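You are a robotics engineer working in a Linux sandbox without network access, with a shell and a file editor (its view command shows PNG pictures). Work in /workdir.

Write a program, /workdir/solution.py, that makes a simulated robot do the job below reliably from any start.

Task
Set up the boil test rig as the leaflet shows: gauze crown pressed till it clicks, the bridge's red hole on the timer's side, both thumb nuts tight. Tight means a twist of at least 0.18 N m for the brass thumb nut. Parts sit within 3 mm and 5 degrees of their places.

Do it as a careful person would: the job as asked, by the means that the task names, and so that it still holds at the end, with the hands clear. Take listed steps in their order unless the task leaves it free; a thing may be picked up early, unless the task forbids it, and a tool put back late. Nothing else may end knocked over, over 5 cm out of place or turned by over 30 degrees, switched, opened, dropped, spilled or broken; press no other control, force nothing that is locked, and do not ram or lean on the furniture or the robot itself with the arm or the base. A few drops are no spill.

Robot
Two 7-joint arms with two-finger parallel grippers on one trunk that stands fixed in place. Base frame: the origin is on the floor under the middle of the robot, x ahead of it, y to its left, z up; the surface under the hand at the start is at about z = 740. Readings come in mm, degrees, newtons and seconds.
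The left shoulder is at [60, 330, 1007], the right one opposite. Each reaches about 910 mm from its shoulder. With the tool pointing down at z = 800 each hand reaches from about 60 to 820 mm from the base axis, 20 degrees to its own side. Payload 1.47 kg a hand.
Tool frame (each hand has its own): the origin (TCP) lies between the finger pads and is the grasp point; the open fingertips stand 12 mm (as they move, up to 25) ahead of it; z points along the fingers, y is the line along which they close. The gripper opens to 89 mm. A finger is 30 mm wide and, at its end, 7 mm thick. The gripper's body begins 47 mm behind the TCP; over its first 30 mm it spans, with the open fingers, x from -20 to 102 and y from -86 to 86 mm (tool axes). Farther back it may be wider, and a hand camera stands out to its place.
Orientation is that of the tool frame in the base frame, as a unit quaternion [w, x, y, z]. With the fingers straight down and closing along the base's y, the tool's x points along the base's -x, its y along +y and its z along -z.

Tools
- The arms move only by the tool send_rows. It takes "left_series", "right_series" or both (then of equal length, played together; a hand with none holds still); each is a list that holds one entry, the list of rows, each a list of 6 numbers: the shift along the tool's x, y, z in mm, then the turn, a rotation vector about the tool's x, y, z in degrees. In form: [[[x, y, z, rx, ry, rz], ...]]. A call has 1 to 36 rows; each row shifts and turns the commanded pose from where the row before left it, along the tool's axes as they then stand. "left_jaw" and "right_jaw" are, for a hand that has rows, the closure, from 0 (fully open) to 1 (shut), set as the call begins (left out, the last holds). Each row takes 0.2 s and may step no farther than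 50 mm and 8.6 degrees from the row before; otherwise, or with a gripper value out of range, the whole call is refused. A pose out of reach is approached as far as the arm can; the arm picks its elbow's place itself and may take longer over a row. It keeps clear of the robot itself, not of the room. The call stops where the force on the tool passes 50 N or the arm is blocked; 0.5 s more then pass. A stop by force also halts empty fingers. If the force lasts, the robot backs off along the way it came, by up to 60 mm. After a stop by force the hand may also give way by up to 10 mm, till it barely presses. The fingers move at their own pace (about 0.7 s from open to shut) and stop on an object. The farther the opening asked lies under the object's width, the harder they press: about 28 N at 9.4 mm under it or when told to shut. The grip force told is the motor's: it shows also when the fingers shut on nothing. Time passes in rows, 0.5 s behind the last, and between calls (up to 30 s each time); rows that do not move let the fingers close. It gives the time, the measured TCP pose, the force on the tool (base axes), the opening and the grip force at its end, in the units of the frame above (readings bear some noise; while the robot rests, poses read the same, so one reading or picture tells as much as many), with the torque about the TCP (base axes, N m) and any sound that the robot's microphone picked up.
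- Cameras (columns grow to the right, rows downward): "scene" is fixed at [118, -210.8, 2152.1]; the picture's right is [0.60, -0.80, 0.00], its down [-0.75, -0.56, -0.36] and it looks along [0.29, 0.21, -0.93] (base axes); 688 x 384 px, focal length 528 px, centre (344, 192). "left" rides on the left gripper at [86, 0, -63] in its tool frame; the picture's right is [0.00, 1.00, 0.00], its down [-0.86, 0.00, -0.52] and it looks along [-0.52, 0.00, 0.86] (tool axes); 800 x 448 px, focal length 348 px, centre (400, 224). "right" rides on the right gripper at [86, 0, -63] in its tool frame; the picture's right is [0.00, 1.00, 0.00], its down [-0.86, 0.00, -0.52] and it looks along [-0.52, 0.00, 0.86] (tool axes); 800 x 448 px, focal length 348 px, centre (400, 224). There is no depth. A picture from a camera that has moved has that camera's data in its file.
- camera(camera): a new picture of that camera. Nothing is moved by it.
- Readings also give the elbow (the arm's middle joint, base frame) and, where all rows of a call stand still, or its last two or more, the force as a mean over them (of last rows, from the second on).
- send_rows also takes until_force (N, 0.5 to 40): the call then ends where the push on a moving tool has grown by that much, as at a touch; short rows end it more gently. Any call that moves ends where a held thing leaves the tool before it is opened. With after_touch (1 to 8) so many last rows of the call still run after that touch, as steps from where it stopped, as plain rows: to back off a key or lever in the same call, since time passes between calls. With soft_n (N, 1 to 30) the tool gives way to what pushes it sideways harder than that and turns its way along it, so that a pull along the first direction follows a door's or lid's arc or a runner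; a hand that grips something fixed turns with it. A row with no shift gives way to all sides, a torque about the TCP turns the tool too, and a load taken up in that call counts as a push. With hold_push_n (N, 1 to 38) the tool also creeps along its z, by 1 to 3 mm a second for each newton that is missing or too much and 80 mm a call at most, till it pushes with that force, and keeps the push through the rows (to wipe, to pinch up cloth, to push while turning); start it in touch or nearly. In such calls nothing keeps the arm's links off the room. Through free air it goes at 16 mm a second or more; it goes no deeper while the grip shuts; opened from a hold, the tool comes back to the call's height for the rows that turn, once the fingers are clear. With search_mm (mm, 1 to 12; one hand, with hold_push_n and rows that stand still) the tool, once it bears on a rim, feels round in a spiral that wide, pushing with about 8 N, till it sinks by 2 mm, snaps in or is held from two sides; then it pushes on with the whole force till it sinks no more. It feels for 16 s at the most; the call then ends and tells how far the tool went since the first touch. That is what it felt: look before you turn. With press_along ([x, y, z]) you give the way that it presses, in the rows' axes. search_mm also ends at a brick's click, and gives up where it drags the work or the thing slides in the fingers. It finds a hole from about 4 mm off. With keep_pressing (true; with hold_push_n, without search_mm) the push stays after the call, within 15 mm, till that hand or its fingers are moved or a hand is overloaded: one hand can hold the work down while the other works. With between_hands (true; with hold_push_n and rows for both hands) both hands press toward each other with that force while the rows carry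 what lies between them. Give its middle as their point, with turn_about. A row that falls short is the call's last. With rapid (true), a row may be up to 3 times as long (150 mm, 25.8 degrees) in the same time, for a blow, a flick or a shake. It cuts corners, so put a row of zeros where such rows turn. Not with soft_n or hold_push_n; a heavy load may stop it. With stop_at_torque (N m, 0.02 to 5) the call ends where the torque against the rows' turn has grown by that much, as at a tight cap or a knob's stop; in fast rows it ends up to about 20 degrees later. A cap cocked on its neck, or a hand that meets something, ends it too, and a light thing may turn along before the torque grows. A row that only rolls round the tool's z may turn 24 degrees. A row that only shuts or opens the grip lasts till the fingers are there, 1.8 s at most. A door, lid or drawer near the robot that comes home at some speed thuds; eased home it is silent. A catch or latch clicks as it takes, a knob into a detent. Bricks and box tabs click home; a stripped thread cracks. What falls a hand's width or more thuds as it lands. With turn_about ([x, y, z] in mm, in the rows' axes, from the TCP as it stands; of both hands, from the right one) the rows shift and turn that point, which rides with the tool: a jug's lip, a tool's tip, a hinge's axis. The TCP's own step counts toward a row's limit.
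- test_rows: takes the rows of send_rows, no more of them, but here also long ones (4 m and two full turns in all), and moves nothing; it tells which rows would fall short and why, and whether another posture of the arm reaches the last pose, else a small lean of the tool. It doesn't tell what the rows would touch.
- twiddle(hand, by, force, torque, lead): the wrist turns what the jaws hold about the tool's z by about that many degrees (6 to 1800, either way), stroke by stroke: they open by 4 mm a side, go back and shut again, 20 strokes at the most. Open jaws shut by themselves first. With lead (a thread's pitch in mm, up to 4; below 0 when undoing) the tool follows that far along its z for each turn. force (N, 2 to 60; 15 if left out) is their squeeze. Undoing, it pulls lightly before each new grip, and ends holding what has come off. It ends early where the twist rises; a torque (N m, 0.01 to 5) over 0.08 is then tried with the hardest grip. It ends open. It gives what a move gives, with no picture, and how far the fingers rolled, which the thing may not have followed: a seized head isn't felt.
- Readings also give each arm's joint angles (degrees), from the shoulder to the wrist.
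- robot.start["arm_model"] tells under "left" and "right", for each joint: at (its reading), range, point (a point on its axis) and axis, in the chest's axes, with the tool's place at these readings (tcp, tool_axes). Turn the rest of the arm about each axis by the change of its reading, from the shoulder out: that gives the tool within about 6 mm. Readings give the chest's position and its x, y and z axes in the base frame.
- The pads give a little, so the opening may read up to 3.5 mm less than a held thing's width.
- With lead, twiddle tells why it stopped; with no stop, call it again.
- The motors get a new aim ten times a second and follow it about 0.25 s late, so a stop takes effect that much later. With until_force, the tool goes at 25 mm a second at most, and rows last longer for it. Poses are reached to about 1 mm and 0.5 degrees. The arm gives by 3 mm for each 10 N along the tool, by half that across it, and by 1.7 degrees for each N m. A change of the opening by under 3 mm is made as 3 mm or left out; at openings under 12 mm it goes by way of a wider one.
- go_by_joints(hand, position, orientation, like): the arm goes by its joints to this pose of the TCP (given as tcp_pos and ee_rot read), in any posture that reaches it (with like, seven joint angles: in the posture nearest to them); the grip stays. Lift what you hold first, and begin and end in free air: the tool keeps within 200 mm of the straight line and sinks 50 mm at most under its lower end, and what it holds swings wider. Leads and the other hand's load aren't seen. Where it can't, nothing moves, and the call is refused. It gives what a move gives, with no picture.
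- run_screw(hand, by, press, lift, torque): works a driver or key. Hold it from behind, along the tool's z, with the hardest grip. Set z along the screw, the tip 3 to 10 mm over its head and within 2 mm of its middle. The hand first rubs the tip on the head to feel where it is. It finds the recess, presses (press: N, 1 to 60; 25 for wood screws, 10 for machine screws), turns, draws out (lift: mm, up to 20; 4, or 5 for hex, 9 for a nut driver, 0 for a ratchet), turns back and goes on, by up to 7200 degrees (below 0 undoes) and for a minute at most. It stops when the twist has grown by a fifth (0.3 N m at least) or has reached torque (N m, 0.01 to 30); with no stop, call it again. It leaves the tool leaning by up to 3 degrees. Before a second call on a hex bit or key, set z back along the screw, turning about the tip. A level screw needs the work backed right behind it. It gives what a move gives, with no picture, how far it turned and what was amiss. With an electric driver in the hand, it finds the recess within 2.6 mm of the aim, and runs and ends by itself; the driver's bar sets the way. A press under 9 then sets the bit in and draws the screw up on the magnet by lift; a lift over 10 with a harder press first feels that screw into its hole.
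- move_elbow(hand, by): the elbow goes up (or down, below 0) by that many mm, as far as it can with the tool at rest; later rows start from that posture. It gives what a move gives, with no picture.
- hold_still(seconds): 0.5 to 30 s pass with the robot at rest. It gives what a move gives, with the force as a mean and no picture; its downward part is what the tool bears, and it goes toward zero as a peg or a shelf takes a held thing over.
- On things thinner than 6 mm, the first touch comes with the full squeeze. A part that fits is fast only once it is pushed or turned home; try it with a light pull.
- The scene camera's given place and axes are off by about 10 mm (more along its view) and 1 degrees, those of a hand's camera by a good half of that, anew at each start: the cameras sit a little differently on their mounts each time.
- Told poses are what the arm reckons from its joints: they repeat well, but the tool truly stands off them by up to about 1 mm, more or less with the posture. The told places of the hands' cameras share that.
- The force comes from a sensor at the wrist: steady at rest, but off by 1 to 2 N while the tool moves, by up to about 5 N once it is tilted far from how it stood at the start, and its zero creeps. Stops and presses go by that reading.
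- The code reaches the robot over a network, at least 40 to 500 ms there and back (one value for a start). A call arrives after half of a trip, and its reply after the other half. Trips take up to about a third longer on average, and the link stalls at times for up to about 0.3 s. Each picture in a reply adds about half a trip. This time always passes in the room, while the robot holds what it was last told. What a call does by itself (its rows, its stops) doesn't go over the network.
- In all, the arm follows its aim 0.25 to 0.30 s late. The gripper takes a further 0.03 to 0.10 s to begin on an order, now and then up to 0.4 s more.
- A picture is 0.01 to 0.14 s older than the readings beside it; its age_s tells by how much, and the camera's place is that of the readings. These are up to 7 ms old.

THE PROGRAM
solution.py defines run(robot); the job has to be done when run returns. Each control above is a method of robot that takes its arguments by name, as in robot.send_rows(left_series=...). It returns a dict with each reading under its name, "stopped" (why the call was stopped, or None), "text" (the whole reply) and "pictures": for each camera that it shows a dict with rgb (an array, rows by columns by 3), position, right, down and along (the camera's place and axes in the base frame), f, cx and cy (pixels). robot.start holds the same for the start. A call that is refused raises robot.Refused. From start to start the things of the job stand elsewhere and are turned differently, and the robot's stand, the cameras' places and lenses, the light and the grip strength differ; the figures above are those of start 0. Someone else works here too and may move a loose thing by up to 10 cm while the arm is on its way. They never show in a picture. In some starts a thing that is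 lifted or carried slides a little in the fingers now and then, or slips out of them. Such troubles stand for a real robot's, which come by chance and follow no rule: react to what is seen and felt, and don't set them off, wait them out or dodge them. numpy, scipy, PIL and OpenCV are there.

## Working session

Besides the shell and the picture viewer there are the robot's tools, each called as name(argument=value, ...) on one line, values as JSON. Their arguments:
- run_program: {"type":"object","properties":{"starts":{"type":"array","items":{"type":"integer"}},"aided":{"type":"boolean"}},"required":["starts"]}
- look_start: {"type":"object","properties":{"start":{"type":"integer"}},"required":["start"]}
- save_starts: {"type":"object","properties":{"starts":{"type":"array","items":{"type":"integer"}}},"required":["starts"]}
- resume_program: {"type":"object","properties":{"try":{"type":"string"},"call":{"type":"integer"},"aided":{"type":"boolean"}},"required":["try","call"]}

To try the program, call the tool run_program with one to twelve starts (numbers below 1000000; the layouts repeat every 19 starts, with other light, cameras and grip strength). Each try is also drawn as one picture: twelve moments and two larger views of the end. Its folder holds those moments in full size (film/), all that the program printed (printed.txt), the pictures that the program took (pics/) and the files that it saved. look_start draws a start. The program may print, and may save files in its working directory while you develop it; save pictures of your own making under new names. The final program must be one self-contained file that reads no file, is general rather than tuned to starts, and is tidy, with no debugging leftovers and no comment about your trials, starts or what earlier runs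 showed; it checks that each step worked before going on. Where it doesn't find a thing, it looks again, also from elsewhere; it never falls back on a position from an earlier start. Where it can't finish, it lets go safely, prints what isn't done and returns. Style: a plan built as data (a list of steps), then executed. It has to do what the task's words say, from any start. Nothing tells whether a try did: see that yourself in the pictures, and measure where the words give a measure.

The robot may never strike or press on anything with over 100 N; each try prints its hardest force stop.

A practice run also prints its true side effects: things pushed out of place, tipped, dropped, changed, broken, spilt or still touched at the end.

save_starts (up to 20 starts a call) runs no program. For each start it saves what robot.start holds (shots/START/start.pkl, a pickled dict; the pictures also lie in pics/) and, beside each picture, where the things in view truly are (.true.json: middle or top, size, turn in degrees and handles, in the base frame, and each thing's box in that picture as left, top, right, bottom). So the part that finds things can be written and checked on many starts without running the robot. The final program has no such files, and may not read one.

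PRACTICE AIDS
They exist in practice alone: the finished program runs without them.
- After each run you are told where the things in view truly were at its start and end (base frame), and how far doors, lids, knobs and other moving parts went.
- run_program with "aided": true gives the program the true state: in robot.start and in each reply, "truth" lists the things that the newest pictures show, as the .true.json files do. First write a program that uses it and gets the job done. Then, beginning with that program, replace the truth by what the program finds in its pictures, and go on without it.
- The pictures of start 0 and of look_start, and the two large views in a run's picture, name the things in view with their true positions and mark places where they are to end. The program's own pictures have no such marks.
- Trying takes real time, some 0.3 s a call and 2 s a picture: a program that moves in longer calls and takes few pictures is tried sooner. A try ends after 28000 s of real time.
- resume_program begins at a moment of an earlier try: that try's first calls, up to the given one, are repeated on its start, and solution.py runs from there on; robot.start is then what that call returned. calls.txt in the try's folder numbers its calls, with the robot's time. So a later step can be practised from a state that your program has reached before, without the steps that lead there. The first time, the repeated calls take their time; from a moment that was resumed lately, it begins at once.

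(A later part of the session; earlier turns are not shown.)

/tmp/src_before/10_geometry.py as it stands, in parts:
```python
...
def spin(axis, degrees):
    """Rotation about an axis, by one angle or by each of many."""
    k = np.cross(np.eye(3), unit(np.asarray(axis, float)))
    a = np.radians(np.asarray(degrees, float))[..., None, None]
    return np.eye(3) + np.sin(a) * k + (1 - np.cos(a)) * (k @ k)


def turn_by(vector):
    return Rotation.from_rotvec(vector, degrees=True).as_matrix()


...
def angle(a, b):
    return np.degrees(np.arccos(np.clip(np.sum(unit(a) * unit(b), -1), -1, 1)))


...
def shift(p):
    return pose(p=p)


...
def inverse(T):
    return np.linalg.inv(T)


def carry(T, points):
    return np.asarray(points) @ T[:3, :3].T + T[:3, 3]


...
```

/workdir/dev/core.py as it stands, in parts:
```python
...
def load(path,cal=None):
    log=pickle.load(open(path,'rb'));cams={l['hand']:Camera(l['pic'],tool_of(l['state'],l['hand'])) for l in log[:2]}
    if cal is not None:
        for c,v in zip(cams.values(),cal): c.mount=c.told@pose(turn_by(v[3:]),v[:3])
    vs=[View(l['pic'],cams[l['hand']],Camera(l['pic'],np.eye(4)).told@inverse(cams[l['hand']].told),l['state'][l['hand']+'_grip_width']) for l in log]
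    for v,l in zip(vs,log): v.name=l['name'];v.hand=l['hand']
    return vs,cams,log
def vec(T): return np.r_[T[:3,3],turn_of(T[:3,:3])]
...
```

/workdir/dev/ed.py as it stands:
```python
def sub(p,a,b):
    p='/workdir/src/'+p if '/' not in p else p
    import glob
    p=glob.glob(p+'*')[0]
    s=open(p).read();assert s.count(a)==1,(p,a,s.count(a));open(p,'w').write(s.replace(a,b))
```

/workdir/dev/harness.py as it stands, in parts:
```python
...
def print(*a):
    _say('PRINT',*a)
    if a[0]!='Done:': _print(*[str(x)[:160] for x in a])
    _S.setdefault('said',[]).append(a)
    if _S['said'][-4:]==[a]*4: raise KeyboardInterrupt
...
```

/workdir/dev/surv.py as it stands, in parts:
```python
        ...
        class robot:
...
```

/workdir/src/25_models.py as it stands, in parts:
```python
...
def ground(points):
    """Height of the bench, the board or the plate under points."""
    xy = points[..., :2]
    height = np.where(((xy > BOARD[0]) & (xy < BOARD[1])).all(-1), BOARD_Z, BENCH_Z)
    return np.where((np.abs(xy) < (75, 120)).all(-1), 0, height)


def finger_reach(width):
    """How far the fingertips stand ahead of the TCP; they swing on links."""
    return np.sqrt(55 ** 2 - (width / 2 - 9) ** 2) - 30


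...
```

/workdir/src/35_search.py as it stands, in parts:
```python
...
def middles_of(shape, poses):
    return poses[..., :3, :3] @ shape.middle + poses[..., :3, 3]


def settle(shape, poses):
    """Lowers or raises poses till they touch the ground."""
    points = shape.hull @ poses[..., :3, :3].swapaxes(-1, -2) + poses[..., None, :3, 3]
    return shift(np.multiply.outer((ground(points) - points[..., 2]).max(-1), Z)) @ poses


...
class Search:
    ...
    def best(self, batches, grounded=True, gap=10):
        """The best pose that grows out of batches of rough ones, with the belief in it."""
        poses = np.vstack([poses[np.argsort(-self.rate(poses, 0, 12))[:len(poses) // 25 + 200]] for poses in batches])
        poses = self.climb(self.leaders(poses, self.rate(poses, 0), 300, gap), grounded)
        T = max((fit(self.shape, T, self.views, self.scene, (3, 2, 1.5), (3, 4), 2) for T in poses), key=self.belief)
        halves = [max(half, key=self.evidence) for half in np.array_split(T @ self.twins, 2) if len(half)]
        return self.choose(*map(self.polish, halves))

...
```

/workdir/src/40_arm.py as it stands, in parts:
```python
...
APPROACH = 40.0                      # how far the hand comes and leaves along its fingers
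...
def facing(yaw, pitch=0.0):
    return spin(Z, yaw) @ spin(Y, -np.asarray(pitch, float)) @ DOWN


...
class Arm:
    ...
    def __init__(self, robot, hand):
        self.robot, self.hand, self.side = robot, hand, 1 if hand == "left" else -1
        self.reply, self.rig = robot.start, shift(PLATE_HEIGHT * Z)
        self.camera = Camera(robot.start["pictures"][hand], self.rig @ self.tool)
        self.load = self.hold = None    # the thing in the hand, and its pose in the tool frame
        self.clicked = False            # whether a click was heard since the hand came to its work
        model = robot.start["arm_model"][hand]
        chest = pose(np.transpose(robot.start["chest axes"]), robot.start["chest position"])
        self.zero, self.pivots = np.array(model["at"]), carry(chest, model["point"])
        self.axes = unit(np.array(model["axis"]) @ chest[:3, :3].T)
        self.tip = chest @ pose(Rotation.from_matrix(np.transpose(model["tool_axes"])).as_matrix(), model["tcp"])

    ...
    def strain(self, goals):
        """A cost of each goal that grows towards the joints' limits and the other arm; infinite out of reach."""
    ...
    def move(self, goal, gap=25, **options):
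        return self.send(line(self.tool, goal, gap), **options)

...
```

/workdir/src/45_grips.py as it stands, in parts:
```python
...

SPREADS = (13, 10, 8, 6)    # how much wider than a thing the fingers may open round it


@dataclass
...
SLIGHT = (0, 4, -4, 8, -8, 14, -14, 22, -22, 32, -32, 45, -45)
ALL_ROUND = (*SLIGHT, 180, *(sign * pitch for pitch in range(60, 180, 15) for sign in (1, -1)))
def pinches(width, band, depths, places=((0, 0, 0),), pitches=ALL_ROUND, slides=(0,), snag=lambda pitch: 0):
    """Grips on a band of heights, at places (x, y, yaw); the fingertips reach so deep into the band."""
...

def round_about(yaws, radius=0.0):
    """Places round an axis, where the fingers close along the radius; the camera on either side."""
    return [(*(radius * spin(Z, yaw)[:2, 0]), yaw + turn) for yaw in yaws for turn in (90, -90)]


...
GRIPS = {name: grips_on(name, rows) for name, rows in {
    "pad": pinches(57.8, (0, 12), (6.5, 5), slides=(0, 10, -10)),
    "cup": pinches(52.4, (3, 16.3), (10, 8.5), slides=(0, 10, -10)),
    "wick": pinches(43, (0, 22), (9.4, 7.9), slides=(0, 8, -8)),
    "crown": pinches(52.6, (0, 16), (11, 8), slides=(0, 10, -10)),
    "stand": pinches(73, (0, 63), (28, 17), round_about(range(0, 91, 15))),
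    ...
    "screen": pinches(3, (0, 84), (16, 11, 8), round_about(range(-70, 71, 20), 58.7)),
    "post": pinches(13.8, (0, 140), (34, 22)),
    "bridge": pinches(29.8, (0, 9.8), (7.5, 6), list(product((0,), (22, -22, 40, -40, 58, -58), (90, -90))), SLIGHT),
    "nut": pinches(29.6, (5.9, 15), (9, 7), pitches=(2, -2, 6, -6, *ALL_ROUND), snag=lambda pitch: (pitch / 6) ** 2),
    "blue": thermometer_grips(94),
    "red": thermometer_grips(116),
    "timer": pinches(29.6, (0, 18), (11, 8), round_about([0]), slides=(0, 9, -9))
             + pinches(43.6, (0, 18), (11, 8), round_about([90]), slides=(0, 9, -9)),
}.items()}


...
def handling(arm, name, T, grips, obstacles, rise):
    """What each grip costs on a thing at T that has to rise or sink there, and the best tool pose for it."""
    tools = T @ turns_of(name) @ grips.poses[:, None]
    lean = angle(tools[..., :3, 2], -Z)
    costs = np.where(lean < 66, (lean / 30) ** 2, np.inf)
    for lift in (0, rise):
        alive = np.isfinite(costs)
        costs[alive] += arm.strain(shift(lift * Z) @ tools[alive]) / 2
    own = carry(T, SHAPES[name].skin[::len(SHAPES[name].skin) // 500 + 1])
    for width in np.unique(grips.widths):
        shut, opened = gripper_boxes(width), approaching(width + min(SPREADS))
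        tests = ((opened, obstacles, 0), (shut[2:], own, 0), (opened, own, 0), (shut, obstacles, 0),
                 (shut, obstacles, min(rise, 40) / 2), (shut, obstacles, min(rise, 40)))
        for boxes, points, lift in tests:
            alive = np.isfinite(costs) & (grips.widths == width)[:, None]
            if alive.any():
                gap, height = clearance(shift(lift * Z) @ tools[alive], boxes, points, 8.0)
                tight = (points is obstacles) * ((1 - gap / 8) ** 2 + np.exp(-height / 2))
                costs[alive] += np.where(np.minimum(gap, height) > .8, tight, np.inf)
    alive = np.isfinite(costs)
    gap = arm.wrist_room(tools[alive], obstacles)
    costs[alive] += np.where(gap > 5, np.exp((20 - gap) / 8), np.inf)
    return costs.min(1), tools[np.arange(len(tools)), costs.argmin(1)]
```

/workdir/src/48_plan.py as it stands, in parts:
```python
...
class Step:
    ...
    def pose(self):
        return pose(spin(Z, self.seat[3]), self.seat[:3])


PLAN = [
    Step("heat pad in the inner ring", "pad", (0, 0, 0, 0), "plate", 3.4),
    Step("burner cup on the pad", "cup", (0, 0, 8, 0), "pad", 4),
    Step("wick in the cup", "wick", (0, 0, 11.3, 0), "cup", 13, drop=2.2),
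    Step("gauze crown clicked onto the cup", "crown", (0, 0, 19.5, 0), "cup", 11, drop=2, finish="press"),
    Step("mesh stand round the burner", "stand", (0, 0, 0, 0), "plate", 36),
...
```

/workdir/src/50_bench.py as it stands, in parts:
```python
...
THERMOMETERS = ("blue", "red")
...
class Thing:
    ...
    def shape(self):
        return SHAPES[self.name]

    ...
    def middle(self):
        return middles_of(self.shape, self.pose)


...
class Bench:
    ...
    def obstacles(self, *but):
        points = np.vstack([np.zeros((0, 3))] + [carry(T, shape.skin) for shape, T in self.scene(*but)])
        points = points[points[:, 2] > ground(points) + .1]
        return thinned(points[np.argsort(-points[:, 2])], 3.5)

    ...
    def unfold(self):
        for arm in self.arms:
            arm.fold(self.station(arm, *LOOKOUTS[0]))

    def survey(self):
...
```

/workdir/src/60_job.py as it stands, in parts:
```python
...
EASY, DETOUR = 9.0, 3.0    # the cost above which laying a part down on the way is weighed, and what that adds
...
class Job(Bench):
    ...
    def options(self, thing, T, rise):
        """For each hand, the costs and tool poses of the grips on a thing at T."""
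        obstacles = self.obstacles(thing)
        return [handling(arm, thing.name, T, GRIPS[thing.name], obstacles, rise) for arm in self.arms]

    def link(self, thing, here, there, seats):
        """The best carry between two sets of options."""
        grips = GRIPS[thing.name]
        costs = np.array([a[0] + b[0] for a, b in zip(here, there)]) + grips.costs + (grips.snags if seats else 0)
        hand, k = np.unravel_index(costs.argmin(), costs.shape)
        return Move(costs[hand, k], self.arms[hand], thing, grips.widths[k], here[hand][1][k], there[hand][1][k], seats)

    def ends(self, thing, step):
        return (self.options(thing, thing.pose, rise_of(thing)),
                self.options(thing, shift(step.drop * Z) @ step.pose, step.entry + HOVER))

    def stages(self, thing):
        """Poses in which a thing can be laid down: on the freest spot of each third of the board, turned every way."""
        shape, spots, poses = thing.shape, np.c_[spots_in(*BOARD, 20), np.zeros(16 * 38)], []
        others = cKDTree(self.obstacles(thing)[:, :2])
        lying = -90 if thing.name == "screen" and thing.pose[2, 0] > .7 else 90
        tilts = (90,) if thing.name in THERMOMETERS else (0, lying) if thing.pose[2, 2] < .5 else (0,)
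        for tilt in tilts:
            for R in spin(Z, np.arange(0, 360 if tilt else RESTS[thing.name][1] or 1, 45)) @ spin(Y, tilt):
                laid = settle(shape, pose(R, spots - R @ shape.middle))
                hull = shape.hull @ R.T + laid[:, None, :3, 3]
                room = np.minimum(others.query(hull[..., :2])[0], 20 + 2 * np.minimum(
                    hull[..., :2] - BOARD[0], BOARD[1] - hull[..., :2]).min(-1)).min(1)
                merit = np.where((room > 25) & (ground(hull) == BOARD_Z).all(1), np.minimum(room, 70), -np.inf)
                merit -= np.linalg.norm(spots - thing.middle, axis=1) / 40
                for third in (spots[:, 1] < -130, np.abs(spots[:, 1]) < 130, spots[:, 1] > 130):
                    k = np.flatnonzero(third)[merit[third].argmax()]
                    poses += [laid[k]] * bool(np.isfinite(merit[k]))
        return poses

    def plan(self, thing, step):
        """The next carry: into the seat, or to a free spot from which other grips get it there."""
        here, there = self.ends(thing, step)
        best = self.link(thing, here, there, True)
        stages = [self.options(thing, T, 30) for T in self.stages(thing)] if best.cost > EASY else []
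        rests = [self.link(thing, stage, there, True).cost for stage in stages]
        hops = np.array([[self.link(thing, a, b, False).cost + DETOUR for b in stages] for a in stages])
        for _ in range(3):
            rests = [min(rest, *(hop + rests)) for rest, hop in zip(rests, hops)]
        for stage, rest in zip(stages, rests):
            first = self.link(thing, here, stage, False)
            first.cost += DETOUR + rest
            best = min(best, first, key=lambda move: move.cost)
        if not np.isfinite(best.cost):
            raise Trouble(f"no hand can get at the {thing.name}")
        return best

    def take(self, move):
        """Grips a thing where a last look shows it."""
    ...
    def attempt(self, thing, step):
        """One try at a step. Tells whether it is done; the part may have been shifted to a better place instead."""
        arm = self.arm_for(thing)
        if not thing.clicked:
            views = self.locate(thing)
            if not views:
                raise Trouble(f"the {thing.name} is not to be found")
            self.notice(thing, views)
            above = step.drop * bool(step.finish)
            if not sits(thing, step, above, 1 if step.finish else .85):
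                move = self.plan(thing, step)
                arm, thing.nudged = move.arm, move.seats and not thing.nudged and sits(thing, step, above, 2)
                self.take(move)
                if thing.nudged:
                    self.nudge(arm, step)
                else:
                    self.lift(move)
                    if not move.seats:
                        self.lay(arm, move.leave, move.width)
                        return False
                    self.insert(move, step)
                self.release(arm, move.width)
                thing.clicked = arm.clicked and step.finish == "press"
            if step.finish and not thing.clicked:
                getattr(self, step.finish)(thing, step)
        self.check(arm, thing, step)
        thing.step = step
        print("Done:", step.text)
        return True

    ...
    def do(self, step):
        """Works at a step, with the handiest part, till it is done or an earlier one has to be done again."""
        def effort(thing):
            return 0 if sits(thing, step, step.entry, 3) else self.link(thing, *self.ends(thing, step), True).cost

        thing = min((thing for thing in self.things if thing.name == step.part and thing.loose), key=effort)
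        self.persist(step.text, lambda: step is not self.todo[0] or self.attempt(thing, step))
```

```bash
cd /workdir; cat > /tmp/j4.py <<'E'
exec(open('/workdir/dev/core.py').read())
import re
class Rb: start=pickle.load(open('shots/0/start.pkl','rb'))
ok=[];bad=[];ds=np.array([0,100,150,200,225,247,275,300,350])
for run in sorted(glob.glob('runs/03[01]*')+glob.glob('runs/028*')):
    recs=pickle.load(open(run+'/pics.pkl','rb'));ck=pickle.load(open(run+'/ck0.pkl','rb'))
    for h,d in zip(('right','left'),ck['arms']):
        sh=d['pivots'][1];dist=lambda T:np.linalg.norm(T[:3,3]-ds[:,None]*T[:3,2]-sh,axis=1)
        ok+=[(run[5:],r['n'],dist(r['rig']@r['tool'])) for r in recs if r['hand']==h]
        for m in re.finditer(r'SWING FAILED goal \[([^\]]*)\] at \[([^\]]*)\] J \[([^\]]*)\].*\n.*the '+h+' hand did not get',open(run+'/log.txt').read()):
            v=np.array(m[2].split(),float);J=np.array(m[3].split(),float)
            if J[3]<45: print('bad',run[5:],dist(d['rig']@pose(turn_by(v[3:]),v[:3])).round(0),J)
A=np.array([o[2] for o in ok]);print(np.sort(A,0)[::-1][:10].round(0))
for k in np.argsort(-A[:,5])[:8]: print(ok[k][:2],ok[k][2].round(0))
E
python3 /tmp/j4.py | head -60; grep -rn "short\|out of reach" runs/031_start76/log.txt | head -3 | cut -c1-300; ls runs/031_start76 | head -20
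```

```text
bad 030_start45 [550. 599. 629. 661. 677. 692. 712. 730. 768.] [ 42.4  72.5 -28.3  41.9  -5.1 117.6  91.2]
bad 030_start45 [549. 598. 627. 659. 676. 691. 710. 728. 766.] [ 36.8  69.3 -12.5  43.4 -16.7 117.6  97.1]
bad 031_start76 [646. 661. 674. 690. 699. 708. 720. 732. 757.] [  7.5  58.5 -12.3  41.2  24.4  98.2  39.3]
bad 031_start76 [646. 662. 675. 691. 700. 709. 722. 733. 758.] [ 3.2 58.4 -0.5 40.6 14.9 97.4 42.2]
bad 031_start76 [647. 662. 674. 691. 700. 709. 721. 732. 757.] [ 1.7 58.1  2.7 41.3 12.8 96.6 43. ]
bad 031_start76 [646. 660. 673. 689. 699. 707. 719. 731. 756.] [  7.5  58.  -11.9  42.1  24.1  97.7  38.8]
[[811. 763. 742. 726. 721. 720. 727. 735. 769.]
 [805. 759. 740. 725. 718. 720. 726. 735. 766.]
 [804. 751. 736. 725. 718. 720. 726. 735. 763.]
 [797. 751. 732. 719. 718. 720. 726. 734. 762.]
 [796. 750. 732. 718. 718. 720. 726. 734. 762.]
 [793. 749. 732. 717. 717. 720. 725. 734. 761.]
 [792. 748. 730. 716. 717. 719. 725. 734. 760.]
 [791. 748. 726. 716. 717. 719. 725. 734. 759.]
 [787. 744. 724. 716. 717. 719. 725. 734. 759.]
 [787. 742. 723. 716. 717. 719. 725. 733. 758.]]
('028_start48', 21) [730. 716. 714. 716. 718. 720. 725. 730. 741.]
('031_start76', 17) [733. 718. 716. 716. 718. 720. 724. 729. 740.]
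('031_start78', 319) [735. 719. 716. 717. 718. 720. 724. 728. 739.]
('031_start76', 21) [734. 718. 715. 716. 717. 720. 723. 728. 739.]
('031_start79', 52) [732. 717. 715. 716. 717. 720. 723. 728. 739.]
('028_start40', 258) [732. 717. 714. 715. 717. 720. 724. 728. 739.]
('031_start78', 314) [733. 718. 715. 716. 717. 719. 723. 727. 738.]
('030_start48', 23) [729. 715. 713. 715. 717. 719. 724. 728. 740.]
calls.txt
ck0.pkl
ck1.pkl
ck2.pkl
ck3.pkl
ck4.pkl
ck5.pkl
ck6.pkl
ck7.pkl
film
film.png
log.txt
pics
pics.pkl
printed.txt
solution.py
```

```bash
cd /workdir; cat > dev/state.py <<'E'
"""job_at(run, n): the Job as it stood at the picture of call n (or the last)"""
def job_at(run,n=None):
    run=glob.glob('/workdir/runs/'+run+'*')[0];recs=pickle.load(open(run+'/pics.pkl','rb'));r=[r for r in recs if n is None or r['n']<=n][-1]
    cks=[pickle.load(open(f,'rb')) for f in glob.glob(run+'/ck*.pkl')];c=max((c for c in cks if c['n']<=r['n']),key=lambda c:c['n'])
    class Rb: start=pickle.load(open('/workdir/shots/0/start.pkl','rb'))
    j=Job(Rb);j.things=[Thing(t[0],t[1]) for t in r['things']]
    for s in PLAN[:c['k']]: min((t for t,u in zip(j.things,r['things']) if t.name==s.part and not u[2] and not t.step),key=lambda t:np.linalg.norm(t.middle-middles_of(t.shape,s.pose))).step=s
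    for a,d in zip(j.arms,c['arms']): a.camera.mount=d.pop('mount');a.camera.wood=d.pop('wood');a.__dict__.update(d)
    return j,PLAN[c['k']]
def pitch_of(T,tool):
    R=(inverse(T)@tool)[:3,:3];return np.degrees(np.arctan2(-R[2,0],-R[2,2]))
def rehearse(j,x,step,limit=6):
    o=''
    for _ in range(limit):
        try: m=j.plan(x,step)
        except Trouble: return o+'NONE%s'%[[int(np.isfinite(a[0]).sum()) for a in e] for e in j.ends(x,step)]
        o+='%s%.0f/p%d'%(m.arm.hand[0],m.cost,round(pitch_of(x.pose,m.take)))
        if m.seats: break
        x.pose=m.leave@inverse(m.take)@x.pose;o+='w%d(l%d/%d t%d)>'%(m.width,angle(m.take[:3,2],-Z),angle(m.leave[:3,2],-Z),angle(x.pose[:3,2],Z))
    return o
E
cat > /tmp/t.py <<'E'
exec(open('/workdir/dev/core.py').read());exec(open('/workdir/dev/state.py').read())
j,step=job_at('031_start81');x=[t for t in j.things if t.name=='timer'][0];print(vec(x.pose))
here,there=j.ends(x,step);G=GRIPS['timer']
desc=lambda cs:sorted({(int(G.widths[k]),round(pitch_of(np.eye(4),G.poses[k]))) for k in np.flatnonzero(np.isfinite(cs))})
for a,h,t in zip(j.arms,here,there): print(a.hand,'here',desc(h[0]),'\n  there',desc(t[0]))
S=set();U=set()
for T in j.stages(x):
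    for c,_ in j.options(x,T,30): (S if T[2,2]<.5 else U).update(desc(c))
print('lying',sorted(S));print('upright',sorted(U))
E
OMP_NUM_THREADS=1 python3 /tmp/t.py
```

```text
[-125.96 -427.45   -3.52   11.9   179.33   -0.38]
right here [(29, -165), (29, -150), (29, 120), (29, 135), (29, 150), (29, 165), (29, 180), (43, -165), (43, -150), (43, 165), (43, 180)] 
  there [(29, -60), (29, -45), (29, 45)]
left here [] 
  there [(43, -60), (43, -45), (43, 22), (43, 32), (43, 45)]
lying [(43, -150), (43, -135), (43, -120), (43, -105), (43, -90), (43, -75), (43, -60), (43, -45), (43, 32), (43, 45), (43, 60), (43, 75), (43, 90), (43, 105), (43, 120), (43, 135)]
upright [(29, -60), (29, -45), (29, -32), (29, -22), (29, -14), (29, -8), (29, -4), (29, 0), (29, 4), (29, 8), (29, 14), (29, 22), (29, 32), (29, 45), (43, -60), (43, -45), (43, -32), (43, -22), (43, -14), (43, -8), (43, -4), (43, 0), (43, 4), (43, 8), (43, 14), (43, 22), (43, 32), (43, 45)]
```

```bash
cd /workdir; cat > /tmp/e.py <<'E'
exec(open('/workdir/dev/ed.py').read())
sub('45','''    costs[alive] += np.where(gap > 5, np.exp((20 - gap) / 8), np.inf)
''','''    reached = np.isfinite(arm.strain(tools[alive] @ shift(-APPROACH * Z)))
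    costs[alive] += np.where(reached & (gap > 5), np.exp((20 - gap) / 8), np.inf)
    repeats = sum(np.exp(-(((tools - tool) / (.4, .4, .4, 25)) ** 2).sum((-1, -2))) for tool in arm.tried)
    costs += 4 * np.maximum(repeats - 1, 0)
''')
sub('40','''        model = robot.start''','''        self.tried = []                 # tool poses planned for the step at hand; those that recur grow dear
        model = robot.start''')
sub('60','''                self.take(move)
''','''                arm.tried += [move.take, move.leave]
                self.take(move)
''')
sub('60','''        thing = min((thing for''','''        for arm in self.arms:
            arm.tried = []
        thing = min((thing for''')
sub('60','''        tilts = (90,) if thing.name in THERMOMETERS else (0, lying) if thing.pose[2, 2] < .5 else (0,)
''','''        tilts = (90,) if thing.name in THERMOMETERS else (0, lying, 180)[:1 + np.sum(thing.pose[2, 2] < (.5, -.5))]
''')
E
python3 /tmp/e.py; cat > dev/drops.py <<'E'
"""dev/drops.py CASES : plans for parts lying every way at a few places"""
exec(open('/workdir/dev/core.py').read());exec(open('/workdir/dev/state.py').read())
import re
K={'pad':0,'cup':1,'wick':2,'crown':3,'stand':4,'pot':5,'lid':6,'screen':8,'post':10,'bridge':11,'nut':13,'blue':14,'red':15,'timer':16}
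def at_step(run,k):
    n=pickle.load(open(glob.glob('/workdir/runs/'+run+'*')[0]+'/ck%d.pkl'%k,'rb'))['n'];recs=pickle.load(open(glob.glob('/workdir/runs/'+run+'*')[0]+'/pics.pkl','rb'))
    return job_at(run,min(r['n'] for r in recs if r['n']>n))
def drop(j,x,R,dice):
    others=cKDTree(j.obstacles(x)[:,:2])
    for _ in range(999):
        Rz=spin(Z,dice.uniform(0,360))@R;T=settle(x.shape,pose(Rz,np.r_[dice.uniform((-230,-430),(60,430)),0]-Rz@x.shape.middle));h=carry(T,x.shape.hull)
        if others.query(h[:,:2])[0].min()>8 and np.ptp(ground(h))==0 and ground(h)[0]<0: return T
if __name__=='__main__':
  dice=np.random.default_rng(int(os.environ.get('SEED',0)))
  for name,axis,tilt in eval(sys.argv[1]):
    for run in os.environ.get('RUNS','031_start81 031_start78').split():
        j,step=at_step(run,K[name]);x=[t for t in j.things if t.name==name and t.loose][0];t0=time.time()
        x.pose=drop(j,x,spin(axis,tilt),dice);m=x.middle.round(0)
        print(name,'xyz'[axis.argmax()],tilt,run[-2:],m[:2],rehearse(j,x,step),'%.0fs'%(time.time()-t0),flush=True)
E
cat > /tmp/t.py <<'E'
exec(open('/workdir/dev/core.py').read());exec(open('/workdir/dev/state.py').read())
for run,name in(('031_start81','timer'),('031_start76','screen')):
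    j,step=job_at(run);x=min([t for t in j.things if t.name==name],key=lambda t:t.middle[1]);t0=time.time();print(rehearse(j,x,step),time.time()-t0,flush=True)
E
export OMP_NUM_THREADS=1; ( (python3 /tmp/t.py; timeout 450 python3 dev/drops.py "[('timer',Y,180),('timer',Y,90),('timer',Y,-90),('timer',X,90),('nut',Y,180),('nut',Y,90),('post',Y,90),('post',X,90),('bridge',Y,180),('bridge',Y,90),('lid',Y,147),('lid',Y,180)]") > /tmp/o1 2>&1 &  timeout 500 python3 dev/drops.py "[('pad',Y,180),('cup',Y,180),('cup',Y,90),('wick',Y,90),('crown',Y,180),('stand',Y,90),('stand',Y,180),('pot',X,90),('pot',Y,180),('screen',Y,90),('screen',Y,-90),('screen',Y,180)]" > /tmp/o2 2>&1; wait); head -40 /tmp/o1 /tmp/o2 | cut -c1-200
```

```text
==> /tmp/o1 <==
NONE[[40, 0], [4, 7]] 33.83541440963745
r8/p0w3(l0/0 t0)>l4/p8 21.815052270889282
timer y 180 81 [   7. -428.] NONE[[31, 0], [4, 7]] 27s
timer y 180 78 [-119.  428.] NONE[[0, 58], [9, 10]] 19s
timer y 90 81 [ -78. -163.] NONE[[36, 0], [4, 7]] 14s
timer y 90 78 [-132.  -93.] NONE[[14, 38], [9, 10]] 12s
timer y -90 81 [-164.  106.] NONE[[50, 8], [4, 7]] 17s
timer y -90 78 [ 11. 247.] NONE[[0, 48], [9, 10]] 15s
timer x 90 81 [-186.  -43.] NONE[[10, 66], [4, 7]] 19s
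timer x 90 78 [-172. -352.] r14/p-60w29(l29/59 t0)>r4/p14 12s
nut y 180 81 [-143.  148.] NONE[[1, 1], [38, 20]] 23s
nut y 180 78 [-50. 426.] NONE[[0, 1], [38, 20]] 24s
nut y 90 81 [-97. 222.] l108/p-60 14s
nut y 90 78 [-76. 246.] r110/p60 9s
post y 90 81 [-110.  284.] NONE[[0, 0], [30, 20]] 4s
post y 90 78 [-151.  174.] NONE[[0, 0], [30, 20]] 3s
post x 90 81 [ 53. 237.] NONE[[0, 0], [30, 20]] 3s
post x 90 78 [-138. -273.] NONE[[0, 0], [30, 20]] 3s
bridge y 180 81 [-83. 249.] NONE[[0, 0], [288, 176]] 5s
bridge y 180 78 [-65. 280.] NONE[[0, 0], [140, 140]] 4s
bridge y 90 81 [-159.   64.] NONE[[0, 0], [288, 176]] 4s
bridge y 90 78 [-209. -415.] NONE[[0, 0], [140, 140]] 4s
lid y 147 81 [   9. -276.] NONE[[0, 0], [18, 18]] 5s
lid y 147 78 [-153.  284.] NONE[[0, 0], [16, 18]] 5s
lid y 180 81 [-60. 200.] NONE[[0, 0], [18, 18]] 5s
lid y 180 78 [ -96. -183.] NONE[[0, 0], [16, 18]] 5s

==> /tmp/o2 <==
pad y 180 81 [-119.  428.] l21/p135w57(l45/45 t89)>r9/p32 76s
pad y 180 78 [ 11. 247.] l22/p-150w57(l29/60 t90)>l12/p-90w57(l0/0 t90)>l9/p32 50s
cup y 180 81 [-186.  -43.] l20/p135w52(l45/45 t89)>l8/p-60 31s
cup y 180 78 [-143.  148.] l19/p120w52(l60/29 t90)>r8/p-45 25s
cup y 90 81 [-97. 222.] l12/p-90w52(l14/14 t90)>r8/p-60 22s
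cup y 90 78 [-76. 246.] r11/p45 13s
wick y 90 81 [-17. 182.] r13/p32w43(l59/32 t0)>r2/p0 17s
wick y 90 78 [-197.  197.] l11/p-60w43(l29/59 t0)>l2/p4 15s
crown y 180 81 [  51. -417.] r16/p120w52(l60/29 t90)>r6/p45 37s
crown y 180 78 [ 52. 335.] l16/p120w52(l60/29 t90)>r6/p45 31s
stand y 90 81 [-110.  284.] l6/p-45 1s
stand y 90 78 [-151.  174.] l6/p45 1s
stand y 180 81 [-152.  312.] l14/p-135w73(l45/45 t90)>l6/p45 20s
stand y 180 78 [ 38. 213.] l17/p180w73(l0/0 t180)>l14/p-135w73(l45/45 t90)>l6/p32 17s
pot x 90 81 [-85. 210.] NONE[[0, 0], [294, 240]] 13s
pot x 90 78 [-138.  181.] NONE[[0, 0], [194, 194]] 13s
pot y 180 81 [-83. 249.] l16/p-135w62(l45/60 t90)>l6/p-45 18s
pot y 180 78 [ -1. 257.] l13/p-135w62(l45/45 t89)>l5/p-45 17s
screen y 90 81 [-84. 218.] l13/p-60w3(l35/59 t0)>l3/p0 16s
screen y 90 78 [-145.  230.] l12/p45w3(l48/45 t0)>l2/p0 12s
screen y -90 81 [-32. 278.] r13/p-45 14s
screen y -90 78 [-65. 280.] l13/p-45w3(l57/45 t0)>l2/p0 12s
```

```bash
cd /workdir; for f in runs/02[5-9]*/log.txt runs/03*/log.txt; do awk -v f=$f '/left the tool.*measured one$/ && /^ *[0-9]+ +\. /{p=$0; sub(/ F .*/,"",p); want=1} /PRINT.*slipped out/{if(!want){p=$0;want=1}} want && /< locate/{sub(/.*< locate/,""); print f, p, "=>", $0; want=0}' $f; done | sed 's/runs\///;s/\/log.txt//' | cut -c1-190
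```

```text
025_start17  169 . l p [-0.5 -0.4 73.4] =>  True <stand [-58.4 316.2 24.1] t0>err[-0.4 0.6 -0.8] t0/0
026_start31  165 . r p [-0.7 0.9 79.3] =>  3views <stand [-85.4 300.4 24.1] t0>err[0. 0.6 -0.8] t0/0
026_start32  266 . l p [0.3 0.4 67.3] =>  3views <stand [-40.4 222.2 24.1] t0>err[1.2 -0.1 -0.2] t0/0
026_start35  174 . r p [0.2 1.1 70. ] =>  3views <stand [-56.5 284.4 24.1] t0>err[-0.6 0.6 -0.9] t0/0
028_start41  200 . r p [0.2 0.2 65.2] =>  3views <stand [-81.2 198.2 24.1] t0>err[-0.9 1.1 -1.4] t0/0
028_start43  523 . r until_force=12 p [55.8 -341.1 144.1] =>  3views <red [56.8 -339. 92.3] t0>err[-0.6 -0.1 0. ] t0/1
028_start48  169 . r p [-0.6 -2.8 60. ] =>  3views <crown [0.1 -1.4 31.6] t1>err[0. 0.1 -0.3] t1/0
028_start48  185 . r p [-2.3 -2.7 67. ] =>  3views <crown [-0.2 -1.2 31.5] t0>err[-0.2 0.3 -0.4] t0/0
028_start48  201 . r p [-2.7 -3.3 69.2] =>  3views <crown [-0.5 -1. 31.5] t1>err[-0.5 0.5 -0.4] t1/0
029_start42  170 . r p [0.2 -1.7 78.6] =>  3views <stand [-25.9 402.9 20.3] t13>err[0.1 0.3 0.7] t13/14
029_start42  289 . l p [22.1 224.4 253.2] =>  3views <screen [-31.5 173.7 11.9] t90>err[0.2 -0.8 0.9] t90/90
029_start42  439 . r until_force=12 p [-194.2 44.8 39.1] =>  3views <nut [-195. 46.3 -1.7] t0>err[0.4 0.2 0.8] t0/0
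029_start42  634 . l p [-115.2 185.2 228.5] =>  3views <timer [-135.4 201. -1.6] t0>err[0.8 -0.1 -0.3] t0/0
029_start67  130 . l until_force=12 p [-250.1 347.1 29.4] =>  3views <wick [-241.5 347. -4.1] t25>err[0.1 1.7 0.4] t25/25
030_start46  207 . l p [-0.8 1.9 76. ] =>  3views <stand [-85.4 300.2 24.1] t0>err[-0.2 0.5 -0.9] t0/0
030_start47  274 . r p [-202.7 -408.7 78.2] =>  <pot [-203.9 -400.1 11. ] t15>err[2. -3. -5.3] t15/5
030_start47  453 . r until_force=12 p [-129.5 40.2 48.1] =>  3views <bridge [-129.8 1.6 -5. ] t0>err[1.1 0.3 0.3] t0/0
030_start47  561 . r p [-152.7 -181.2 125.2] =>  3views <nut [-184.5 -190.8 -2.7] t2>err[-183.1 -285.9 -160.1] t2/0
030_start47  671 . r p [-0.3 -47.7 309.2] =>  3views <red [-61.5 -16.9 87.5] t11>err[12.6 -1.2 0.5] t11/21
030_start48  531 . r until_force=12 p [-9.1 -217.5 53.1] =>  3views <blue [10.7 -268.9 5.8] t79>err[-0.9 -1.6 -1.1] t79/79
030_start49  114 . l until_force=12 p [-250.2 175.7 44.4] =>  3views <pad [-240.4 174.8 -7.5] t19>err[0.8 -0.4 -0.5] t19/19
030_start51  159 . l p [-135.3 298.1 57.9] =>  3views <wick [-153.8 301.4 1. ] t0>err[0.7 0.9 0.3] t0/0
030_start52  193 . r p [-1.5 0.2 66.5] =>  3views <stand [-88.5 240.2 24.1] t0>err[-0.4 0.4 -0.7] t0/0
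031_start76  185 . l p [1.2 0.6 66.3] =>  3views <stand [-49.3 339.1 25.1] t0>err[-0.2 0.5 -1. ] t0/0
031_start77  164 . l p [5.5 65.7 130.4] =>  3views <wick [20.6 184.2 1. ] t0>err[-0.5 -0.5 0.1] t0/180
031_start78  607 . r p [-27.4 -265.9 200. ] =>  3views <timer [-19.6 -263.1 -0.6] t1>err[-0.4 -0.1 -0.1] t1/0
031_start81  574 . r p [-88.3 -394. 226.8] =>  3views <timer [-126.1 -427.3 -12.5] t180>err[-0.4 0.4 0.1] t180/180
031_start85  321 . l p [63.8 234.3 257.9] =>  3views <screen [146.8 207.9 0.1] t90>err[-0.8 0.6 1.1] t90/90
031_start85  528 . r p [-136.1 -175.4 135.4] =>  3views <nut [-166.9 -187.1 -1.7] t0>err[-166.2 -282. -159.2] t0/0
031_start85  678 . l p [-83.4 133.7 222.5] =>  3views <timer [-93.4 141.1 -0.6] t0>err[-0.5 -0.6 0.7] t0/0
031_start92  195 . r p [-0.2 1.4 68.3] =>  3views <stand [-56.7 284.5 25.1] t0>err[-0.7 -0.2 -1.5] t0/0
031_start94  184 . l until_force=12 p [-193.9 158.5 31.9] =>  3views <wick [-195.3 158.8 0.5] t1>err[-0.4 -0. -0. ] t1/0
```

```bash
cd /workdir; cat > /tmp/e.py <<'E'
exec(open('/workdir/dev/ed.py').read())
sub('45','''def round_about(''','''def slants(width, half, band, yaw=0, pitches=(45, -45, 135, -135), snag=np.inf):
    """Grips for tipping a low thing over: they keep clear of the side, and of the end of a band, that lie opposite."""
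    rows = []
    for R in facing(yaw, pitches):
        tip = np.mean(band) * Z + 2 ** .5 * R[:, 2] * (np.array([half, half, np.ptp(band) / 2]) - 12.6)
        rows.append((pose(R, tip - finger_reach(width) * R[:, 2]), width, 1, snag))
    return rows


def round_about(''')
sub('45','''    "post": pinches(13.8, (0, 140), (34, 22)),
''','''    "post": pinches(13.8, (0, 140), (34, 22), pitches=SLIGHT)
            + [row for low in (70, 95) for row in slants(13.8, 6.8, (low, 140), 0, (45, -45), 2)],
''')
sub('45','''pitches=(2, -2, 6, -6, *ALL_ROUND), snag=lambda pitch: (pitch / 6) ** 2),
''','''pitches=(2, -2, 6, -6, *ALL_ROUND), snag=lambda pitch: (pitch / 6) ** 2)
           + slants(29.6, 15, (0, 15), 0, (45, -45)) + slants(29.6, 15 + FALL, (0, 15), 0, (135, -135)),
''')
sub('45','''round_about([90]), slides=(0, 9, -9)),
''','''round_about([90]), slides=(0, 9, -9))
             + slants(29.6, 21.5, (0, 18), 90) + slants(43.6, 14.5, (0, 18)),
''')
sub('45','''SPREADS = (13, 10, 8, 6)    # how much wider than a thing the fingers may open round it
''','''SPREADS = (13, 10, 8, 6)    # how much wider than a thing the fingers may open round it
FALL = 6.0                  # how far above the board a thing that was upside down may be let go
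''')
sub('60','''        stages = [self.options(thing, T, 30) for T in self.stages(thing)] if best.cost > EASY else []
        rests = [self.link(thing, stage, there, True).cost for stage in stages]
        hops = np.array([[self.link(thing, a, b, False).cost + DETOUR for b in stages] for a in stages])
        for _ in range(3):
            rests = [min(rest, *(hop + rests)) for rest, hop in zip(rests, hops)]
        for stage, rest in zip(stages, rests):
            first = self.link(thing, here, stage, False)
''','''        poses = self.stages(thing) if best.cost > EASY else []
        takes = leaves = [self.options(thing, T, 30) for T in poses]
        if thing.pose[2, 2] < -.5:
            leaves = [self.options(thing, shift(FALL * Z) @ T, 30) for T in poses]
        rests = [self.link(thing, take, there, True).cost for take in takes]
        hops = np.array([[self.link(thing, take, leave, False).cost + DETOUR for leave in leaves] for take in takes])
        for _ in range(3):
            rests = [min(rest, *(hop + rests)) for rest, hop in zip(rests, hops)]
        for leave, rest in zip(leaves, rests):
            first = self.link(thing, here, leave, False)
''')
s=open('/workdir/dev/drops.py').read()
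s=s.replace("x.pose=drop(j,x,spin(axis,tilt),dice)","x.pose=drop(j,x,spin(axis,tilt)@spin(Z,-44*(name=='pot')),dice)").replace("x.pose=drop","x.pose=drop")
open('/workdir/dev/drops.py','w').write(s)
s=open('/workdir/dev/state.py').read()
s=s.replace("x.pose=m.leave@inverse(m.take)@x.pose;","x.pose=settle(x.shape,m.leave@inverse(m.take)@x.pose);")
open('/workdir/dev/state.py','w').write(s)
E
python3 /tmp/e.py; cat > /tmp/t.py <<'E'
exec(open('/workdir/dev/core.py').read());exec(open('/workdir/dev/state.py').read())
for run,name in(('031_start81','timer'),):
    j,step=job_at(run);x=min([t for t in j.things if t.name==name],key=lambda t:t.middle[1]);t0=time.time();print(rehearse(j,x,step),time.time()-t0,flush=True)
E
export OMP_NUM_THREADS=1; ( (python3 /tmp/t.py; timeout 350 python3 dev/drops.py "[('timer',Y,90),('timer',Y,-90),('timer',X,90),('timer',Y,180)]") > /tmp/o1 2>&1 &  timeout 400 python3 dev/drops.py "[('post',Y,90),('post',X,90),('post',Y,90),('nut',Y,90),('pot',X,90),('nut',Y,180),]" > /tmp/o2 2>&1; wait); head -40 /tmp/o1 /tmp/o2 | cut -c1-200
```

```text
==> /tmp/o1 <==
r26/p-150w43(l29/60 t90)>l18/p45w43(l45/45 t0)>l5/p22 59.953707218170166
timer y 90 81 [   7. -428.] r26/p-90w43(l0/0 t90)>r19/p45w43(l44/45 t0)>l7/p22 32s
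timer y 90 78 [-107. -406.] r20/p105w43(l14/14 t90)>r16/p45w43(l45/45 t0)>r4/p14 26s
timer y -90 81 [-119.  428.] NONE[[0, 61], [4, 7]] 22s
timer y -90 78 [ -78. -163.] NONE[[37, 4], [9, 10]] 15s
timer x 90 81 [-132.  -93.] r17/p32w29(l57/32 t0)>l5/p22 15s
timer x 90 78 [-164.  106.] l13/p32w29(l57/32 t0)>l4/p14 13s
timer y 180 81 [ 11. 247.] l25/p-150w43(l29/60 t90)>l17/p45w43(l45/45 t0)>l5/p22 53s
timer y 180 78 [-186.  -43.] r23/p-150w43(l29/60 t90)>r15/p45w43(l45/45 t0)>r4/p14 54s

==> /tmp/o2 <==
post y 90 81 [ 11. 247.] NONE[[0, 0], [30, 20]] 6s
post y 90 78 [-143.  148.] l10/p-45 3s
post x 90 81 [-97. 222.] l10/p45w13(l45/45 t0)>r0/p4 4s
post x 90 78 [-76. 246.] l9/p-45 3s
post y 90 81 [-110.  284.] NONE[[0, 0], [30, 20]] 4s
post y 90 78 [-151.  174.] l10/p45 3s
nut y 90 81 [-193.  314.] r14/p45w29(l45/45 t0)>r0/p0 14s
nut y 90 78 [-120.  -60.] l15/p90w29(l0/0 t90)>r11/p-45w29(l45/45 t0)>r1/p0 36s
pot x 90 81 [-152.  312.] l9/p45w62(l47/45 t0)>l1/p4 15s
pot x 90 78 [ 38. 213.] r8/p45 1s
nut y 180 81 [-158. -309.] r23/p-135w29(l45/45 t90)>l13/p45w29(l45/45 t0)>r0/p0 69s
nut y 180 78 [-174.   22.] l21/p-135w29(l44/45 t90)>l12/p45w29(l44/45 t0)>r1/p0 56s
```

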